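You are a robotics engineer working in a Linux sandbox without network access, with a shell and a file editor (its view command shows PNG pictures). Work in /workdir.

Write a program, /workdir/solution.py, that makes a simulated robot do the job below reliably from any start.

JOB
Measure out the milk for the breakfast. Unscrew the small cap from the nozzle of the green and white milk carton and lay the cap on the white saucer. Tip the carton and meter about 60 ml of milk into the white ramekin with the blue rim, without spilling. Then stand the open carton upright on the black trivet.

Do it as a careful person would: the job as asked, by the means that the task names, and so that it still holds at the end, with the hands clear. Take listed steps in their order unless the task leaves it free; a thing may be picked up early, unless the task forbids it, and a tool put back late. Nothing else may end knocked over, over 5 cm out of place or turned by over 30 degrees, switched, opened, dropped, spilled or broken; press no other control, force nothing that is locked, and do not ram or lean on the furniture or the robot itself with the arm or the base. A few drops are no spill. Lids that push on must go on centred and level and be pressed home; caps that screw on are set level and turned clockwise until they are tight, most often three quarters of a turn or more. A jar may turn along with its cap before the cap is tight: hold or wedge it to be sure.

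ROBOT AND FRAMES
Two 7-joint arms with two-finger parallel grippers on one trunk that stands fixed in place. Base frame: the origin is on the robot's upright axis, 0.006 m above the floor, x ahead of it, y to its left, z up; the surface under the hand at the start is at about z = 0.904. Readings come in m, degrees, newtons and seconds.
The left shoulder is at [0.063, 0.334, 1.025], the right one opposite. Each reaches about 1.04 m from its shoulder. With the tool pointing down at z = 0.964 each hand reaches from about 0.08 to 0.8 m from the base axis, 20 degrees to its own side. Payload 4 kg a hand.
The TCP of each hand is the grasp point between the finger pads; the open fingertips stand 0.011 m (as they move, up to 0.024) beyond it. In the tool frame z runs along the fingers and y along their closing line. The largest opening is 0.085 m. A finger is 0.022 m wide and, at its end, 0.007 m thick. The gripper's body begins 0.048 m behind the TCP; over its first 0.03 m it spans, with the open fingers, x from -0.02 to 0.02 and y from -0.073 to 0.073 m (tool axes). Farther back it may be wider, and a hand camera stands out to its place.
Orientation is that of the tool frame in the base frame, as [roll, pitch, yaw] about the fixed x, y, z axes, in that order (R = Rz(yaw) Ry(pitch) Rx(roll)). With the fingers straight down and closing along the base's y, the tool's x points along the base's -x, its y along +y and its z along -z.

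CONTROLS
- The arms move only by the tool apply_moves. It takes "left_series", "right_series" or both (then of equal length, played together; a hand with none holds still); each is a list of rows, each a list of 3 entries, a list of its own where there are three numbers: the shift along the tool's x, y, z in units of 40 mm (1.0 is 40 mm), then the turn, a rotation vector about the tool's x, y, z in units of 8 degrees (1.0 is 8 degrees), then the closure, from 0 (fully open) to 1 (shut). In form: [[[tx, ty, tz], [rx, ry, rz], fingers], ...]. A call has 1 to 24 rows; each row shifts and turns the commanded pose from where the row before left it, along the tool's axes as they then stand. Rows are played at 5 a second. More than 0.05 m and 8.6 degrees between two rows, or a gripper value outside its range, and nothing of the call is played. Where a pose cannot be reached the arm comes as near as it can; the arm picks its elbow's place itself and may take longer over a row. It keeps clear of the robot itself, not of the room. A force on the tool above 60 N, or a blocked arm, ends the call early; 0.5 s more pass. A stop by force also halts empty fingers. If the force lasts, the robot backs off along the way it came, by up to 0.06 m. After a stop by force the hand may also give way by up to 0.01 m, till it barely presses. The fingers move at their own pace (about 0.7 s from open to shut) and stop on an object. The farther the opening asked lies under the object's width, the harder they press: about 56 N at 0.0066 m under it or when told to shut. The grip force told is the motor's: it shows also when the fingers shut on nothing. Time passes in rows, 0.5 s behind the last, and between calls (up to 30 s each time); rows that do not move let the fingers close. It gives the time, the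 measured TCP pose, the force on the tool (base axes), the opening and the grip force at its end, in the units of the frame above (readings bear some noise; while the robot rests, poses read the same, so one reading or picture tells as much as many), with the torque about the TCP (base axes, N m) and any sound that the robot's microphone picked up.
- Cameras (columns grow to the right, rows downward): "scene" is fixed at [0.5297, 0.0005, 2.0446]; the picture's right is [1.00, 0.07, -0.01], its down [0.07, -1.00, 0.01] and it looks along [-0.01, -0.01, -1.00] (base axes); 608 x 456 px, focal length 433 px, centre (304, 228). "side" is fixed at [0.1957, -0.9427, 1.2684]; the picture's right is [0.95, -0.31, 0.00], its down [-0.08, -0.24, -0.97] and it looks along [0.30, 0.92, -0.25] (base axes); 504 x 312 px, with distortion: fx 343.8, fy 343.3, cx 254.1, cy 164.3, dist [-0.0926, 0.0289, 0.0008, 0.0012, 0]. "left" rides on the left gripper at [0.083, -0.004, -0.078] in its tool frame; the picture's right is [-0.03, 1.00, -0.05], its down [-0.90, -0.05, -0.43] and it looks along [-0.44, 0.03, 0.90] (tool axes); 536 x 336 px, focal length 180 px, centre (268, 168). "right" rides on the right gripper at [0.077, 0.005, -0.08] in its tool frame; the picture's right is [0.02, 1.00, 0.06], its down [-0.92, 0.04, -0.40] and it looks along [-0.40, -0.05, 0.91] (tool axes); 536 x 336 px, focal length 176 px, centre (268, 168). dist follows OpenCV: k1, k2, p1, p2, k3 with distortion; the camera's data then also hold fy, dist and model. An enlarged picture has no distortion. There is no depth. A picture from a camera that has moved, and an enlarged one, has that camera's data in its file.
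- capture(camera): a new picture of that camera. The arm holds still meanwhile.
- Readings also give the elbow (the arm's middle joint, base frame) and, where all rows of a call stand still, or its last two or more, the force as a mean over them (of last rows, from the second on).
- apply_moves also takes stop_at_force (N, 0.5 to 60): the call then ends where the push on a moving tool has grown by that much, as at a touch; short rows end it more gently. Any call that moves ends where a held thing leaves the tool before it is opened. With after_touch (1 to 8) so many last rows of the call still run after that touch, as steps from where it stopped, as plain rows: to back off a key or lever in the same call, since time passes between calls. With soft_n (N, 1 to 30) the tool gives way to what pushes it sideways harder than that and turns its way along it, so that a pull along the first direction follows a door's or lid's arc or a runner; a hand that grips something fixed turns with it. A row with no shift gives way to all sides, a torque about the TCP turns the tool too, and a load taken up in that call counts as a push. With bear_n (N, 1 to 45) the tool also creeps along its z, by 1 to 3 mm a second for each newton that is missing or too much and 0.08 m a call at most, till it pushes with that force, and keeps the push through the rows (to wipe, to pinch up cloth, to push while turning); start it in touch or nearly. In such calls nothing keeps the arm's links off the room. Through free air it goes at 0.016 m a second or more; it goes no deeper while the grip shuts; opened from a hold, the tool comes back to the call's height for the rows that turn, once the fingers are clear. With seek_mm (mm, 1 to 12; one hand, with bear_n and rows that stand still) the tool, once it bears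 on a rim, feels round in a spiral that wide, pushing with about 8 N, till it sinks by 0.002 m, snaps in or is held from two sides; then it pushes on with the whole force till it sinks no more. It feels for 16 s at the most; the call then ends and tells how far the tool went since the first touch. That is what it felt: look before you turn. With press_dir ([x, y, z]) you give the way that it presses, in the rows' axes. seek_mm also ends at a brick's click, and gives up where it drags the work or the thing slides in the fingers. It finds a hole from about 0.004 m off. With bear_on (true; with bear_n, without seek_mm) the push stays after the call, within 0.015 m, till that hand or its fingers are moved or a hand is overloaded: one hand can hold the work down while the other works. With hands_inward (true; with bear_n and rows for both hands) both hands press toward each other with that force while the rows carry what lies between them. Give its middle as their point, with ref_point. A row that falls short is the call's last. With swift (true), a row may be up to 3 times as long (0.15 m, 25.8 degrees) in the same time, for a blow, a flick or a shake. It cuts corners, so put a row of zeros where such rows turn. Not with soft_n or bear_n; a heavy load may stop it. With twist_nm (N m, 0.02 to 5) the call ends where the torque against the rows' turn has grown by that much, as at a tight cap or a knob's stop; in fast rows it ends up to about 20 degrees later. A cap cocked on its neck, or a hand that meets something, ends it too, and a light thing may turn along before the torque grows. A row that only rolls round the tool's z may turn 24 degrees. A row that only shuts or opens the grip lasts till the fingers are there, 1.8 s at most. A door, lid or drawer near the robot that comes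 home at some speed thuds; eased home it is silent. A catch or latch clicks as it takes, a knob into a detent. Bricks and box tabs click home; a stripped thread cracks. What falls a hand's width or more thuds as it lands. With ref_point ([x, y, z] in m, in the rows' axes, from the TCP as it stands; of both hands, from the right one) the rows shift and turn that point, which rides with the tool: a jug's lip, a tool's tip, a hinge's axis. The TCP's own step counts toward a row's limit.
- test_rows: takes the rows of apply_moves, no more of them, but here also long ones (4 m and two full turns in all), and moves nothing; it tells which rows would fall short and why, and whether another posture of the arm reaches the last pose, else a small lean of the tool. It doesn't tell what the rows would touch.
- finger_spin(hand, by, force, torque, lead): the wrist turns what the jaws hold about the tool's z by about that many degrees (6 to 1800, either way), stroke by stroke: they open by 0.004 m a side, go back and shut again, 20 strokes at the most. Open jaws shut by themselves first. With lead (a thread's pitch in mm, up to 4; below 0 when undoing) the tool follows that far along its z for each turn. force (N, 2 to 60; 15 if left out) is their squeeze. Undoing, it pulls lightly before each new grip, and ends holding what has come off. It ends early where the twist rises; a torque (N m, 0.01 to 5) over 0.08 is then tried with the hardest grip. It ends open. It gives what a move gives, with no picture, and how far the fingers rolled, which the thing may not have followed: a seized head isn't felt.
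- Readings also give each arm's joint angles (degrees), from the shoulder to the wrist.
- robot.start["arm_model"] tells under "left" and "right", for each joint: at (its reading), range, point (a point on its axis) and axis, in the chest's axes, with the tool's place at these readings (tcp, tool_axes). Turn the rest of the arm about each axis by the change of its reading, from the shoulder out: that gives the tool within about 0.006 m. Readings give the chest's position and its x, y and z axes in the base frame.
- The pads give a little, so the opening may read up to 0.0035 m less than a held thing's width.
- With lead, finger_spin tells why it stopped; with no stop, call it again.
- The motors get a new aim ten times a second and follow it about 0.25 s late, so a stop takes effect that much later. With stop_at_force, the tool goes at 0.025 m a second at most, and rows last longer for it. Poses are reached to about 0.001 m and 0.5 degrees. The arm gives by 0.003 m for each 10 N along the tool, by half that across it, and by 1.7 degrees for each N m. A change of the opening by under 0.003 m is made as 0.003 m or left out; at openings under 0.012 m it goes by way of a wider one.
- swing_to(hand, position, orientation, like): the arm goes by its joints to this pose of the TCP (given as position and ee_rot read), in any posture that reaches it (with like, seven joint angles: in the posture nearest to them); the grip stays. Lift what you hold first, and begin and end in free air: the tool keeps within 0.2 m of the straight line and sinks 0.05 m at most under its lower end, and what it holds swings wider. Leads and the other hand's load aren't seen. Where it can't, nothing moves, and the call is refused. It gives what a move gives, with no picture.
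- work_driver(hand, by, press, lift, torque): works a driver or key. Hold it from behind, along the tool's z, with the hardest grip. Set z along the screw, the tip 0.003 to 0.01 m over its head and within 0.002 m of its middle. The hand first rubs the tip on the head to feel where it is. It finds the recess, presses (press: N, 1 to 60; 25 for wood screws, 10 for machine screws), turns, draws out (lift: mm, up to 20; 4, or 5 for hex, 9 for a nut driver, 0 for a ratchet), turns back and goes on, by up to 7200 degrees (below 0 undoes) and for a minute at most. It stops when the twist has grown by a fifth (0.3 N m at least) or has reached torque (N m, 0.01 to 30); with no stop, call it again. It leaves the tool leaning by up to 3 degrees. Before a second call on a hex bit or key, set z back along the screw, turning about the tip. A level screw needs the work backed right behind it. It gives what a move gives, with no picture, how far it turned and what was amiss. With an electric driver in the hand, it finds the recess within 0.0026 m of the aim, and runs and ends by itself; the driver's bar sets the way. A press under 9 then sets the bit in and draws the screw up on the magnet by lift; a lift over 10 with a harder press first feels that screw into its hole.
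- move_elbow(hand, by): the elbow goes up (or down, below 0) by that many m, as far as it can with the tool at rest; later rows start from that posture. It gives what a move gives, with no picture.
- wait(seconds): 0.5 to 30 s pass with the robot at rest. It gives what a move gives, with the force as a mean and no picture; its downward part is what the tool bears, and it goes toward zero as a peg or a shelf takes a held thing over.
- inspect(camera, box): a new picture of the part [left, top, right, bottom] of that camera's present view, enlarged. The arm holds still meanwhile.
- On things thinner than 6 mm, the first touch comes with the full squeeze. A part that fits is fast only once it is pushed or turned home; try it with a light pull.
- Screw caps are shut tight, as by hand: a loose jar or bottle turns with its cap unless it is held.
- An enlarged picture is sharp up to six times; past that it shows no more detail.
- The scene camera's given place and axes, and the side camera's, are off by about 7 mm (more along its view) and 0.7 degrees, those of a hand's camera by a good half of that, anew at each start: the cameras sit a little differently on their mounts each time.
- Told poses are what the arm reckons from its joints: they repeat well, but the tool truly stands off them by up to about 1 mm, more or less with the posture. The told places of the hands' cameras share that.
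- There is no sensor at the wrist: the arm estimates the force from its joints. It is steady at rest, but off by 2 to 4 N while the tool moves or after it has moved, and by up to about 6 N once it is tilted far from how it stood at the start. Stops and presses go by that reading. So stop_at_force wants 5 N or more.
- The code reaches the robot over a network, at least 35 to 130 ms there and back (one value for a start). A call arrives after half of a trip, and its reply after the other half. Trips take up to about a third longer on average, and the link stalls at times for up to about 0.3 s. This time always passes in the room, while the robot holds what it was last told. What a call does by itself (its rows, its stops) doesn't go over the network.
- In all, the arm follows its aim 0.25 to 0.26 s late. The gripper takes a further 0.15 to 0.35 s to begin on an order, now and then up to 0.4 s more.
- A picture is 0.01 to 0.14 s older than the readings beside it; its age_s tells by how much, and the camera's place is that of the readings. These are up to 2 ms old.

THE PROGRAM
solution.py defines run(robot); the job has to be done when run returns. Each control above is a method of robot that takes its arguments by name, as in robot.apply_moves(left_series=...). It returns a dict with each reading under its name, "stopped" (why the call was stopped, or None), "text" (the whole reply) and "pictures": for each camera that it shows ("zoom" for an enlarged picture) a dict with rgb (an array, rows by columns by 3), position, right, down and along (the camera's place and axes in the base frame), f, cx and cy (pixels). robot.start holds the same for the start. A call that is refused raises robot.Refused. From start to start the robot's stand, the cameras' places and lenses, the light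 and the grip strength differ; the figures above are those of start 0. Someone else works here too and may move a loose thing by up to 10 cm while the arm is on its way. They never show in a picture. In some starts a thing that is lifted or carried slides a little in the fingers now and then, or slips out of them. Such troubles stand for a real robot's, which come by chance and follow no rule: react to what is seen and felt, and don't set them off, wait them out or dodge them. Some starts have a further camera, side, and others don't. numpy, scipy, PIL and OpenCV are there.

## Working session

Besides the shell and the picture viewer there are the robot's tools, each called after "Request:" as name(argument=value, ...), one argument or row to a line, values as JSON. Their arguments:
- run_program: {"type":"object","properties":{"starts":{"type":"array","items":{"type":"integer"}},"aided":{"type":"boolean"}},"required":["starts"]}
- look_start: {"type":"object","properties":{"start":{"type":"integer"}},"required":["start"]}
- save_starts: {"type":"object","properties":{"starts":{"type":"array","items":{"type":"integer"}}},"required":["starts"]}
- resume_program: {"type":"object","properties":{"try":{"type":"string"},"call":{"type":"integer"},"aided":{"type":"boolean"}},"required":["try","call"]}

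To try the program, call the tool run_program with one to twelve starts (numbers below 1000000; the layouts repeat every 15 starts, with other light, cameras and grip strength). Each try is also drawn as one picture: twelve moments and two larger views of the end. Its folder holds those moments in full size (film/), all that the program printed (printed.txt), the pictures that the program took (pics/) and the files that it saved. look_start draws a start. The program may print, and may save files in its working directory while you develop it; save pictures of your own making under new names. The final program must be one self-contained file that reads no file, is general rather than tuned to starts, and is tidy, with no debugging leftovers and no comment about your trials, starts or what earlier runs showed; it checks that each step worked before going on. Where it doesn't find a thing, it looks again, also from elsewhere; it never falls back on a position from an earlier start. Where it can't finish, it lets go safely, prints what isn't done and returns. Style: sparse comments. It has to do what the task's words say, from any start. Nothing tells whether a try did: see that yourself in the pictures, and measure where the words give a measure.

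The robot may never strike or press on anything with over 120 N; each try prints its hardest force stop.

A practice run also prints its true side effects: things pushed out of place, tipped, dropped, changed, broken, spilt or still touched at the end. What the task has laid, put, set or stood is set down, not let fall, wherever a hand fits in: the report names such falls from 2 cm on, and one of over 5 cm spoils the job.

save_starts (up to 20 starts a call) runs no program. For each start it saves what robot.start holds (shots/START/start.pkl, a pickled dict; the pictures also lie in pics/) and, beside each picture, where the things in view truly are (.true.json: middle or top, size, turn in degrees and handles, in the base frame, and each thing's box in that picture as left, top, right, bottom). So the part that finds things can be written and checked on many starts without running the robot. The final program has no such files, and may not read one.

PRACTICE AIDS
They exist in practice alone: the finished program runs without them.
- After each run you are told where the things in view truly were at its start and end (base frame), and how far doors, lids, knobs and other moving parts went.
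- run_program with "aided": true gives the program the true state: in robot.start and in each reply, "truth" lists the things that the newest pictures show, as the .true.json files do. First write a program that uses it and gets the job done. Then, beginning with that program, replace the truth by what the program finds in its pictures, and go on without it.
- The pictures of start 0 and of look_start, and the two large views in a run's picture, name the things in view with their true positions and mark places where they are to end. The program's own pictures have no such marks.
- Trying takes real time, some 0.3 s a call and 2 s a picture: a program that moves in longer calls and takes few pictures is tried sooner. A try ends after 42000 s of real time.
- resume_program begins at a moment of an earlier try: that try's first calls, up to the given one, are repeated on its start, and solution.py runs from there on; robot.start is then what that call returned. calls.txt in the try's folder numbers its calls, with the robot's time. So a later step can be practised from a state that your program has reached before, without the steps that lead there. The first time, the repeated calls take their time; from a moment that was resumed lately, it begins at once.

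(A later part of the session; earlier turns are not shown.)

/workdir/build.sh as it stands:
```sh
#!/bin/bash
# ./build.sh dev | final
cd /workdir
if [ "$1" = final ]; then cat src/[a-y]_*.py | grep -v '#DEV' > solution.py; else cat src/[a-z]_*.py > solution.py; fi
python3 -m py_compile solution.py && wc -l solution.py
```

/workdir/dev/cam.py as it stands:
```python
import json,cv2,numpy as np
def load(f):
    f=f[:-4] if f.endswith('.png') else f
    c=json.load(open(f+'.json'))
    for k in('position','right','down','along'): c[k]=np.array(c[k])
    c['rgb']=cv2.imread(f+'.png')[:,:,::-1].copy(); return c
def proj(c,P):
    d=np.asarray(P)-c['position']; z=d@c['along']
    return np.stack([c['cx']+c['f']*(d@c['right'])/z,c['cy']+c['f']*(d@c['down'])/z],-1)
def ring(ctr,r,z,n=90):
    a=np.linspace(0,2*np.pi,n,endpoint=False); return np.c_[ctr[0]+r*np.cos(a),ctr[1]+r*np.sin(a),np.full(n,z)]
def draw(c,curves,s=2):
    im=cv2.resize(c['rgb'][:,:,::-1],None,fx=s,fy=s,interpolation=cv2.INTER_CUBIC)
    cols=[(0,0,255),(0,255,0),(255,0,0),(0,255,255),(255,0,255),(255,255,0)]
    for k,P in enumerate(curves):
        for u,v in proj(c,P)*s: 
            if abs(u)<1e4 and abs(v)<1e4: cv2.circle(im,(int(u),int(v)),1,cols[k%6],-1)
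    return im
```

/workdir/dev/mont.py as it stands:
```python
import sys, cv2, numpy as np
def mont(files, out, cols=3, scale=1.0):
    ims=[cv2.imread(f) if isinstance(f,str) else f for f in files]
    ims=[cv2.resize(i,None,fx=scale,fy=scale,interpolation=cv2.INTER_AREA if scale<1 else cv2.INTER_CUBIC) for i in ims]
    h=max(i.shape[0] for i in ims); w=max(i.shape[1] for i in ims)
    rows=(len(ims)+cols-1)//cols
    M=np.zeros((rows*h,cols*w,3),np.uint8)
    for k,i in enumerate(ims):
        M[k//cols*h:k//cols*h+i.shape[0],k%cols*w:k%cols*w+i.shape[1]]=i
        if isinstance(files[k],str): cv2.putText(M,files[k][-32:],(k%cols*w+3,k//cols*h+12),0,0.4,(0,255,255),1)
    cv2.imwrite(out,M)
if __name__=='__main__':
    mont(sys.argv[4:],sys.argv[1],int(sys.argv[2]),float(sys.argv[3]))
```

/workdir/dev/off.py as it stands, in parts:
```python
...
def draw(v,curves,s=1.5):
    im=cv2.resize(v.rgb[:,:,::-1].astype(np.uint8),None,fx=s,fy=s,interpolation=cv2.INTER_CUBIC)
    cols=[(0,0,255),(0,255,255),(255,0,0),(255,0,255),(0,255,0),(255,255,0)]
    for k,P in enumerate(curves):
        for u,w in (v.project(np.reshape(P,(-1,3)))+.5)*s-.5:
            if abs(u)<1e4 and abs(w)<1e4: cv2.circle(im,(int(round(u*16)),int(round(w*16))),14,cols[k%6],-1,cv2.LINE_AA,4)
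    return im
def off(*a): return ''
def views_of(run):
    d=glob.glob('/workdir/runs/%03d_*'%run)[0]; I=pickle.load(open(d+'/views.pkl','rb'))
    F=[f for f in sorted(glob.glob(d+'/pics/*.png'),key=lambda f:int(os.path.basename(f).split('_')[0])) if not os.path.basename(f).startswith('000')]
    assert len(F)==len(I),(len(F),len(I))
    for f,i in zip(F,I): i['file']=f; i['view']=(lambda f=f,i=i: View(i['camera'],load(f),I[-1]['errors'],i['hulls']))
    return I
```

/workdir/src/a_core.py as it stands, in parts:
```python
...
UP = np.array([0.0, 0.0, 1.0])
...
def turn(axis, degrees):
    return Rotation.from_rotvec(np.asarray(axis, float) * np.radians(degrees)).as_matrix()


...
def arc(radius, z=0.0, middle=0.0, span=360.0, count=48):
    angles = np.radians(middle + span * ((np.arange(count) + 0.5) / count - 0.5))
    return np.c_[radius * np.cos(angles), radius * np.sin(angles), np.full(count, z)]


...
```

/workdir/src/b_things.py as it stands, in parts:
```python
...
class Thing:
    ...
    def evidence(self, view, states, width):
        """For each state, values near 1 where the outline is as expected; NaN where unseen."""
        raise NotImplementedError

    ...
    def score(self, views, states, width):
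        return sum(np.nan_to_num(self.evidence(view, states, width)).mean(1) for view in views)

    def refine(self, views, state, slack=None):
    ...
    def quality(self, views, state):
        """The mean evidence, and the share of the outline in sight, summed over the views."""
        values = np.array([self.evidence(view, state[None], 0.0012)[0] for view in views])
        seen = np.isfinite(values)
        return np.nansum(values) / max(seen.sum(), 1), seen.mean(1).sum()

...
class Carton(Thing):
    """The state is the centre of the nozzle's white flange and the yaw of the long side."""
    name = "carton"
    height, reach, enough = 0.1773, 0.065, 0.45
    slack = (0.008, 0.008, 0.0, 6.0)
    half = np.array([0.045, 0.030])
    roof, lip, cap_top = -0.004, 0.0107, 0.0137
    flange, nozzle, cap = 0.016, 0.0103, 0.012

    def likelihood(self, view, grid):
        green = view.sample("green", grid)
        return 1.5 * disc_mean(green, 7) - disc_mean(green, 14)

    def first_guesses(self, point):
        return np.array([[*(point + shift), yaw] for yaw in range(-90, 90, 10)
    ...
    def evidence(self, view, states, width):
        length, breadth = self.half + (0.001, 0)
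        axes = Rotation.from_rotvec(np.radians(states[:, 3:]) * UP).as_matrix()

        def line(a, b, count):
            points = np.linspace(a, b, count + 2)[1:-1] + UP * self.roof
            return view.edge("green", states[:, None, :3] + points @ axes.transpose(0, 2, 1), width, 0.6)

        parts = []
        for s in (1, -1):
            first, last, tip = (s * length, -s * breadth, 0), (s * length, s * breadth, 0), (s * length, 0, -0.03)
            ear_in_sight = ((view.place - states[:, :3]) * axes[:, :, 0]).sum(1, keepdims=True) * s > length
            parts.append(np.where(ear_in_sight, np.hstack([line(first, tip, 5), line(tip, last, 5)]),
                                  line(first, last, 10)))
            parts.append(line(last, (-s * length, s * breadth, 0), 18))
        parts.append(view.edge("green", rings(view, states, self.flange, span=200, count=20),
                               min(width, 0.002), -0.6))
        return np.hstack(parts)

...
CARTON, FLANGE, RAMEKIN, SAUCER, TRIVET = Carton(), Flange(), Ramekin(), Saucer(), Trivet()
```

Request:
run_program(
  starts=[10],
  aided=true,
)

```text
start 10: the program ran to its end; ended at 37 s after 59 calls; force stops 0; side effects: none; picture: runs/008_start10/film.png
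truly, at the start (base frame, m): shelf stable milk carton middle [0.535, -0.288, 0.996], turned -7.0 degrees; blue-rimmed ramekin middle [0.665, 0.064, 0.933], turned 12.0 degrees; trivet middle [0.431, -0.456, 0.911], turned -6.0 degrees; lid middle [0.535, -0.288, 1.088], turned -7.0 degrees; sifter lid middle [0.367, 0.078, 0.952], turned 33.0 degrees; breakfast bowl middle [0.396, -0.095, 0.936], turned -7.0 degrees; quarter-cup measure middle [0.527, -0.038, 0.914], turned 137.0 degrees; cinnamon shaker middle [0.367, 0.078, 0.926], turned 33.0 degrees; half-cup measure middle [0.538, 0.085, 0.919], turned -150.0 degrees; small plastic cup middle [0.598, 0.0, 0.921], turned 28.0 degrees; spoon middle [0.427, -0.229, 0.91], turned 26.0 degrees; eggshell middle [0.495, 0.16, 0.916], turned -49.0 degrees; dish soap pump middle [0.69, -0.359, 1.061], slid to -0.0 (shut 0.0, open 0.013); eggshell middle [0.561, 0.236, 0.923], turned -8.0 degrees; glass measuring jug middle [0.441, 0.332, 0.95], turned 3.0 degrees; canister lid middle [0.659, 0.326, 1.037], turned -38.0 degrees
truly, at the end (base frame, m): shelf stable milk carton middle [0.535, -0.288, 0.996], turned -7.0 degrees; blue-rimmed ramekin middle [0.665, 0.064, 0.933], turned 12.0 degrees; trivet middle [0.431, -0.456, 0.911], turned -6.0 degrees; lid middle [0.535, -0.288, 1.088], turned -7.0 degrees; spoon middle [0.427, -0.229, 0.91], turned 26.0 degrees; breakfast bowl middle [0.396, -0.095, 0.936], turned -7.0 degrees; dish soap pump middle [0.69, -0.359, 1.061], slid to -0.0 (shut 0.0, open 0.013); dish soap middle [0.697, -0.366, 0.971], turned -46.0 degrees; quarter-cup measure middle [0.527, -0.038, 0.914], turned 137.0 degrees; saucer middle [0.737, -0.184, 0.912], turned -20.0 degrees; small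 plastic cup middle [0.598, 0.0, 0.921], turned 28.0 degrees; sifter lid middle [0.367, 0.078, 0.952], turned 33.0 degrees; cinnamon shaker middle [0.367, 0.078, 0.926], turned 33.0 degrees; half-cup measure middle [0.538, 0.085, 0.919], turned -150.0 degrees; apple middle [0.584, -0.725, 0.937], turned 26.0 degrees
truly, parts that move: dish soap pump slides from 0 (shut) to 13 (open) mm: -0 at the start, -0 to -0 on the way, -0 at the end
TROUBLE the carton is not to be seen
real 85 s, 55 pictures
```

```bash
cd /workdir; cut -c1-190 $(ls -d runs/* | tail -1)/log.txt
```

```text
#1 survey r t10.6 (10s) [ 0.4199 -0.4198  1.1999] F [0.7, -1.0, -0.3] w 0.0851 0.0 [-25   9 -13  68   2 103 -58]
#2 survey l t20.7 (10s) [0.4601 0.0598 1.2101] F [0.3, 0.0, -0.4] w 0.0851 0.2 [ 48   4 -19 134 -63 -69  38]
calibrate 391 0.14 [902.9   2.8   1.2  -5.1   0.8   1.6  -0.2  -0.7   0.5  -5.9   2.7   0.6  -2.5  -1.7   5.8   4.   -3.3  -4.    2.4]
calibrate 796 0.11 [902.5   2.5   1.5  -5.2   1.2   2.    0.1  -0.7   0.3  -5.9   2.6   0.6  -2.2  -1.7   4.2   3.7  -4.8  -3.9   2.6]
confirm carton ['scene', 'left', 'right'] [ 0.5349 -0.2876  1.0798 -7.3786] q 0.50 seen 2.59 off [-0.1  0.4]
confirm saucer ['scene', 'left', 'right'] [ 0.7373 -0.1828  0.9215  0.075 ] q 0.93 seen 1.85 
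confirm trivet ['scene', 'right'] [ 0.431  -0.4545  0.9195  0.0828] q 0.72 seen 1.70 off [-0.   1.5]
confirm ramekin ['scene', 'left'] [0.6654 0.0636 0.9645 0.0422] q 0.77 seen 2.00 off [ 0.4 -0.4]
#28 take_carton l t30.4 (3s) [ 0.447  -0.276   1.1416] F [-0.3, -0.1, -0.8] w 0.0851 0.0 [ 70  50 -23  75 -68 -89  59]
confirm carton ['left', 'right'] [ 0.535  -0.2876  1.0798 -7.2666] q 0.42 seen 1.57 off [-0.   0.4]
confirm carton ['scene', 'left', 'right'] [ 0.5349 -0.2876  1.0798 -7.2336] q 0.57 seen 2.59 off [-0.1  0.4]
#37 take_carton l t34.1 (3s) [ 0.475  -0.2804  1.0171] F [0.5, -0.4, 0.0] w 0.0851 0.0 [ 68  61 -21  76 -64 -90  47]
confirm carton ['left', 'right'] [ 0.535  -0.2881  1.0798 -0.1465] q 0.37 seen 1.59 off [ 0.  -0.1]
confirm carton ['scene', 'left', 'right'] [ 0.5349 -0.2878  1.0798 -6.1318] q 0.43 seen 2.57 off [-0.1  0.2]
confirm carton ['scene', 'left', 'right'] [ 0.6933 -0.3029  1.0798  0.9663] q 0.11 seen 3.00 off [158.3 -14.9]
confirm carton ['scene', 'left', 'right'] [ 0.7304 -0.3021  1.0798  0.7776] q 0.12 seen 2.55 off [195.4 -14.1]
confirm carton ['scene', 'left'] [ 0.8268 -0.3015  1.0798  0.479 ] q 0.27 seen 1.00 off [291.8 -13.5]
confirm carton ['scene', 'left', 'right'] [  0.6503  -0.4217   1.0798 -46.3159] q 0.06 seen 3.00 off [ 115.3 -133.7]
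```

```bash
cd /workdir; cat > dev/t4.py <<'E'
exec(open('/workdir/dev/off.py').read())
I=[i for i in views_of(8) if i.get('thing')=='carton' and i['zoom']][:10]
st=np.array([0.5349,-0.2877,1.0798]); A=turn(UP,-7.3); ims=[]
def ln(a,b): return st+(np.linspace(a,b,12)+UP*CARTON.roof)@A.T
L,B=.046,.030
cur=[np.vstack([ln((s*L,-B,0),(s*L,B,0)) for s in(-1,1)]+[ln((-L,s*B,0),(L,s*B,0)) for s in(-1,1)]),np.vstack([ln((-L,s*B,0),(-L,0,-.03)) for s in(-1,1)]),st+arc(.016,count=24)]
for k in (0,1,2,3,8,9): ims.append(draw(I[k]['view'](),cur,1)[:400,:560])
mont(ims,'/workdir/dev/m1.png',3,1)
E
python3 dev/t4.py
```

```text
(no output)
```

View /workdir/dev/m1.png

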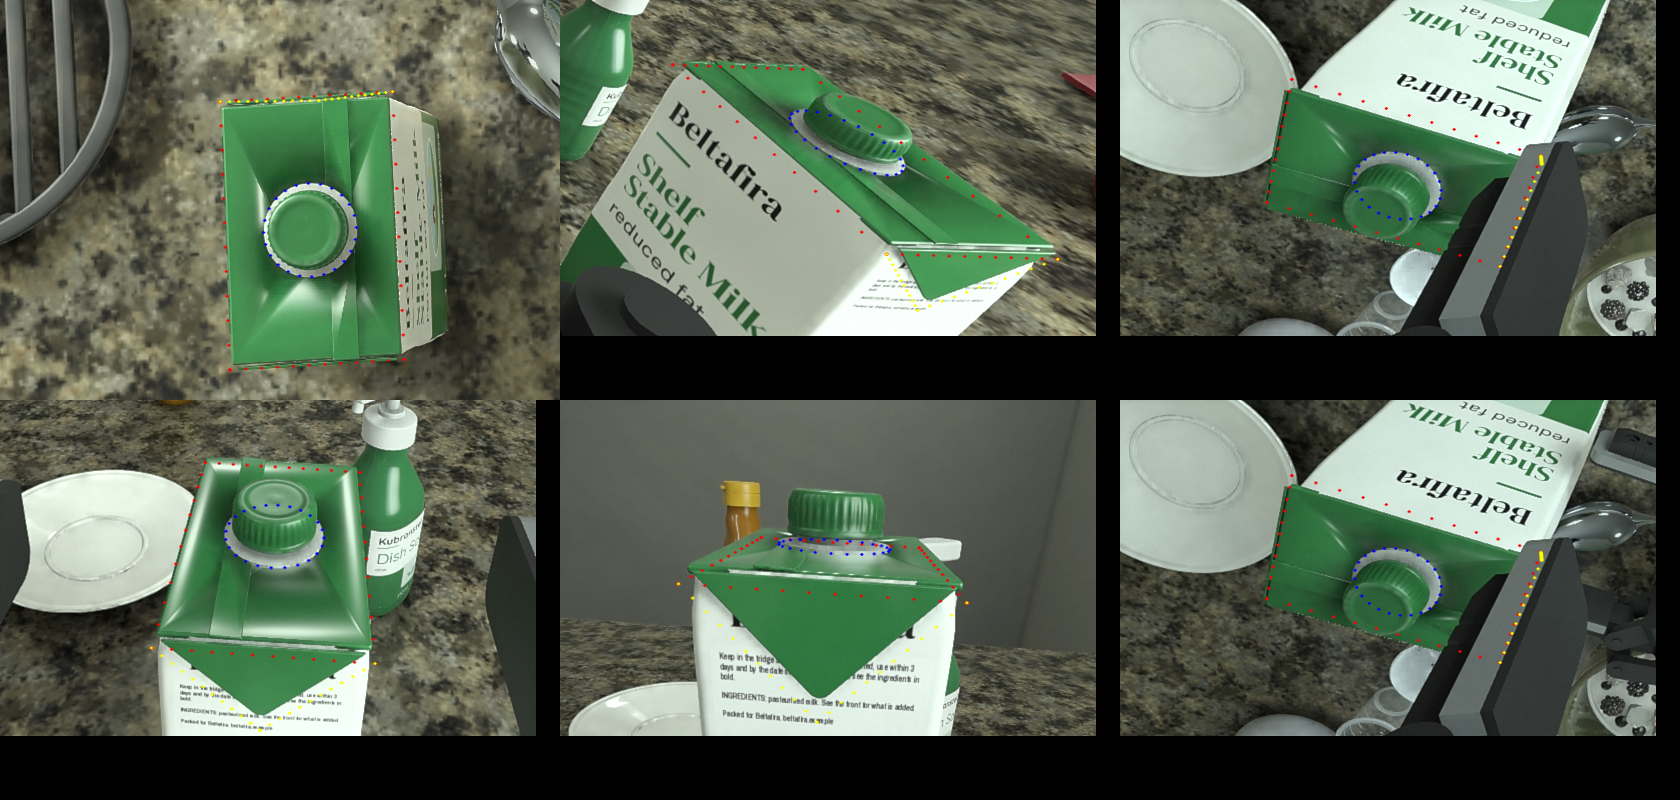

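```bash
cd /workdir; python3 - <<'E'
s=open('src/b_things.py').read()
s=s.replace("length, breadth = self.half + (0.001, 0)","length, breadth = self.half").replace("(s * length, 0, -0.03)","(s * length, 0, -self.ear)").replace("roof, lip, cap_top = -0.004, 0.0107, 0.0137","roof, ear, lip, cap_top = -0.004, 0.027, 0.0107, 0.0137")
open('src/b_things.py','w').write(s)
E
cat > dev/t4.py <<'E'
exec(open('/workdir/dev/off.py').read())
from scipy.optimize import minimize
I=[i for i in views_of(8) if i.get('thing')=='carton' and i['zoom']][:10]
V=[I[k]['view']() for k in (0,1,2,3,8)]
st=np.array([[0.5349,-0.2877,1.0798,-7.3]])
def f(x,w):
    CARTON.half=x[:2]; CARTON.roof,CARTON.ear=x[2:]
    return -CARTON.score(V,st,w)[0]
x=np.array([.045,.0285,-.002,.027])
for w in(.0015,.0007,.0004):
    r=minimize(f,x,args=(w,),method='Nelder-Mead',options=dict(initial_simplex=np.vstack([x,x+np.eye(4)*.001]),xatol=2e-5)); x=r.x; print(x,r.fun)
print([CARTON.quality([v],st[0]) for v in V])
for v in V: print(CARTON.refine([v],st[0]))
E
python3 dev/t4.py
```

```text
[ 0.0452  0.0301 -0.0005  0.0266] -3.838306427001953
[ 0.0458  0.0293 -0.0007  0.0273] -3.68147349357605
[ 0.046   0.0293 -0.0008  0.0274] -3.3425443172454834
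[(np.float64(0.905236796328896), np.float64(1.0)), (np.float64(0.8605921895880448), np.float64(1.0)), (np.float64(0.9139039299704812), np.float64(0.5789473684210527)), (np.float64(0.7081339986700761), np.float64(1.0)), (np.float64(0.7384433746337891), np.float64(1.0))]
[ 0.535  -0.2876  1.0798 -7.0201]
[ 0.5347 -0.2877  1.0798 -7.3   ]
[ 0.5349 -0.2878  1.0798 -6.8334]
[ 0.5347 -0.2876  1.0798 -7.2414]
[ 0.5356 -0.2878  1.0798 -7.0201]
```

```bash
cd /workdir; python3 - <<'E'
s=open('src/b_things.py').read()
s=s.replace("half = np.array([0.045, 0.030])","half = np.array([0.0458, 0.0295])").replace("= -0.004, 0.027, 0.0107","= -0.0007, 0.0273, 0.0107")
s=s.replace("self.evidence(view, state[None], 0.0012)[0] for view","self.evidence(view, state[None], 0.0018)[0] for view")
s=s.replace("slack = (0.008, 0.008, 0.0, 6.0)","slack = (0.008, 0.008, 0.002, 6.0)")
open('src/b_things.py','w').write(s)
E
./build.sh dev
```

```text
888 solution.py
```

Request:
run_program(
  starts=[10,7,13],
  aided=true,
)

```text
start 10: the program ran to its end; ended at 128 s after 85 calls; force stops 0; side effects: none; picture: runs/009_start10/film.png
truly, at the start (base frame, m): shelf stable milk carton middle [0.535, -0.288, 0.996], turned -7.0 degrees; blue-rimmed ramekin middle [0.665, 0.064, 0.933], turned 12.0 degrees; trivet middle [0.431, -0.456, 0.911], turned -6.0 degrees; lid middle [0.535, -0.288, 1.088], turned -7.0 degrees; sifter lid middle [0.367, 0.078, 0.952], turned 33.0 degrees; breakfast bowl middle [0.396, -0.095, 0.936], turned -7.0 degrees; quarter-cup measure middle [0.527, -0.038, 0.914], turned 137.0 degrees; cinnamon shaker middle [0.367, 0.078, 0.926], turned 33.0 degrees; half-cup measure middle [0.538, 0.085, 0.919], turned -150.0 degrees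; small plastic cup middle [0.598, 0.0, 0.921], turned 28.0 degrees; spoon middle [0.427, -0.229, 0.91], turned 26.0 degrees; eggshell middle [0.495, 0.16, 0.916], turned -49.0 degrees; dish soap pump middle [0.69, -0.359, 1.061], slid to -0.0 (shut 0.0, open 0.013); eggshell middle [0.561, 0.236, 0.923], turned -8.0 degrees; glass measuring jug middle [0.441, 0.332, 0.95], turned 3.0 degrees; canister lid middle [0.659, 0.326, 1.037], turned -38.0 degrees
truly, at the end (base frame, m): shelf stable milk carton middle [0.43, -0.455, 1.013], turned -50.0 degrees; blue-rimmed ramekin middle [0.665, 0.064, 0.933], turned 12.0 degrees; trivet middle [0.431, -0.456, 0.911], turned -6.0 degrees; spoon middle [0.427, -0.229, 0.91], turned 26.0 degrees; dish soap pump middle [0.69, -0.359, 1.061], slid to -0.0 (shut 0.0, open 0.013); breakfast bowl middle [0.396, -0.095, 0.936], turned -7.0 degrees; kitchen scale middle [0.323, -0.834, 0.911], turned -56.0 degrees; dish soap middle [0.697, -0.366, 0.971], turned -46.0 degrees; apple middle [0.584, -0.725, 0.937], turned 26.0 degrees; quarter-cup measure middle [0.527, -0.038, 0.914], turned 137.0 degrees
truly, parts that move: dish soap pump slides from 0 (shut) to 13 (open) mm: -0 at the start, -0 to -0 on the way, -0 at the end; cane syrup bottle flip lid turns from 0 (shut) to 150 (open) degrees: -0 at the start, -0 to -0 on the way, -0 at the end
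real 190 s, 52 pictures

start 7: the program ran to its end; ended at 104 s after 87 calls; force stops 0; side effects: milk is still touched; picture: runs/009_start7/film.png
truly, at the start (base frame, m): shelf stable milk carton middle [0.531, -0.093, 0.998], turned 7.0 degrees; blue-rimmed ramekin middle [0.581, 0.294, 0.935], turned 21.0 degrees; trivet middle [0.69, 0.028, 0.913], turned -11.0 degrees; lid middle [0.531, -0.093, 1.09], turned 7.0 degrees; breakfast bowl middle [0.35, 0.06, 0.937], turned 7.0 degrees; sifter lid middle [0.291, 0.272, 0.953], turned 12.0 degrees; quarter-cup measure middle [0.464, 0.147, 0.915], turned 151.0 degrees; cinnamon shaker middle [0.291, 0.272, 0.927], turned 12.0 degrees; spoon middle [0.375, -0.087, 0.912], turned 31.0 degrees; half-cup measure middle [0.445, 0.269, 0.92], turned -137.0 degrees; small plastic cup middle [0.534, 0.205, 0.922], turned -4.0 degrees; eggshell middle [0.386, 0.362, 0.917], turned 5.0 degrees; saucer middle [0.48, -0.281, 0.914], turned 26.0 degrees; eggshell middle [0.432, 0.421, 0.925], turned 6.0 degrees; glass measuring jug middle [0.313, 0.494, 0.951], turned 39.0 degrees
truly, at the end (base frame, m): shelf stable milk carton middle [0.532, -0.094, 1.056], turned 7.0 degrees; blue-rimmed ramekin middle [0.581, 0.294, 0.935], turned 21.0 degrees; trivet middle [0.69, 0.028, 0.913], turned -11.0 degrees; spoon middle [0.375, -0.087, 0.912], turned 31.0 degrees; lid middle [0.48, -0.28, 0.915], turned -27.0 degrees; saucer middle [0.48, -0.281, 0.914], turned 26.0 degrees; breakfast bowl middle [0.35, 0.06, 0.937], turned 7.0 degrees; quarter-cup measure middle [0.464, 0.147, 0.915], turned 151.0 degrees; small plastic cup middle [0.534, 0.205, 0.922], turned -4.0 degrees; kitchen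 scale middle [0.457, -0.693, 0.913], turned -34.0 degrees; kitchen scale tare button middle [0.454, -0.795, 0.923], slid to -0.0 (shut 0.0, open 0.002); half-cup measure middle [0.445, 0.269, 0.92], turned -137.0 degrees; sifter lid middle [0.291, 0.272, 0.953], turned 12.0 degrees
truly, parts that move: kitchen scale tare button slides from 0 (shut) to 2 (open) mm: -0 at the start, -0 to -0 on the way, -0 at the end
TROUBLE the ramekin is not to be seen
real 173 s, 59 pictures

start 13: the program ran to its end; ended at 131 s after 86 calls; force stops 0; side effects: none; picture: runs/009_start13/film.png
truly, at the start (base frame, m): shelf stable milk carton middle [0.553, -0.284, 1.011], turned -6.0 degrees; blue-rimmed ramekin middle [0.698, 0.108, 0.948], turned 30.0 degrees; trivet middle [0.776, -0.18, 0.926], turned 11.0 degrees; lid middle [0.553, -0.284, 1.103], turned -6.0 degrees; sifter lid middle [0.378, 0.112, 0.967], turned 13.0 degrees; cinnamon shaker middle [0.378, 0.112, 0.94], turned 13.0 degrees; half-cup measure middle [0.551, 0.089, 0.933], turned -150.0 degrees; spoon middle [0.416, -0.253, 0.925], turned 29.0 degrees; breakfast bowl middle [0.411, -0.094, 0.95], turned -6.0 degrees; quarter-cup measure middle [0.542, -0.034, 0.928], turned 138.0 degrees; glass measuring jug middle [0.41, 0.238, 0.964], turned 24.0 degrees; eggshell middle [0.538, 0.18, 0.93], turned 15.0 degrees; small plastic cup middle [0.646, -0.017, 0.935], turned 34.0 degrees; saucer middle [0.496, -0.448, 0.927], turned -8.0 degrees; eggshell middle [0.572, 0.239, 0.938], turned -7.0 degrees
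truly, at the end (base frame, m): shelf stable milk carton middle [0.777, -0.181, 1.028], turned -44.0 degrees; blue-rimmed ramekin middle [0.698, 0.108, 0.948], turned 30.0 degrees; trivet middle [0.776, -0.18, 0.926], turned 11.0 degrees; small plastic cup middle [0.646, -0.017, 0.935], turned 34.0 degrees; quarter-cup measure middle [0.542, -0.034, 0.928], turned 138.0 degrees; half-cup measure middle [0.551, 0.089, 0.933], turned -150.0 degrees; breakfast bowl middle [0.411, -0.094, 0.95], turned -6.0 degrees; dish soap pump middle [0.893, -0.412, 1.075], slid to -0.0 (shut 0.0, open 0.013); lid middle [0.496, -0.45, 0.929], turned 139.0 degrees; spoon middle [0.416, -0.253, 0.925], turned 29.0 degrees; saucer middle [0.497, -0.448, 0.927], turned -8.0 degrees; eggshell middle [0.538, 0.18, 0.93], turned 15.0 degrees; kitchen scale middle [0.333, -0.881, 0.926], turned -74.0 degrees; dish soap middle [0.884, -0.416, 0.985], turned -158.0 degrees; sifter lid middle [0.378, 0.112, 0.967], turned 13.0 degrees; eggshell middle [0.572, 0.239, 0.938], turned -7.0 degrees
truly, parts that move: dish soap pump slides from 0 (shut) to 13 (open) mm: -0 at the start, -0 to -0 on the way, -0 at the end
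real 213 s, 51 pictures
```

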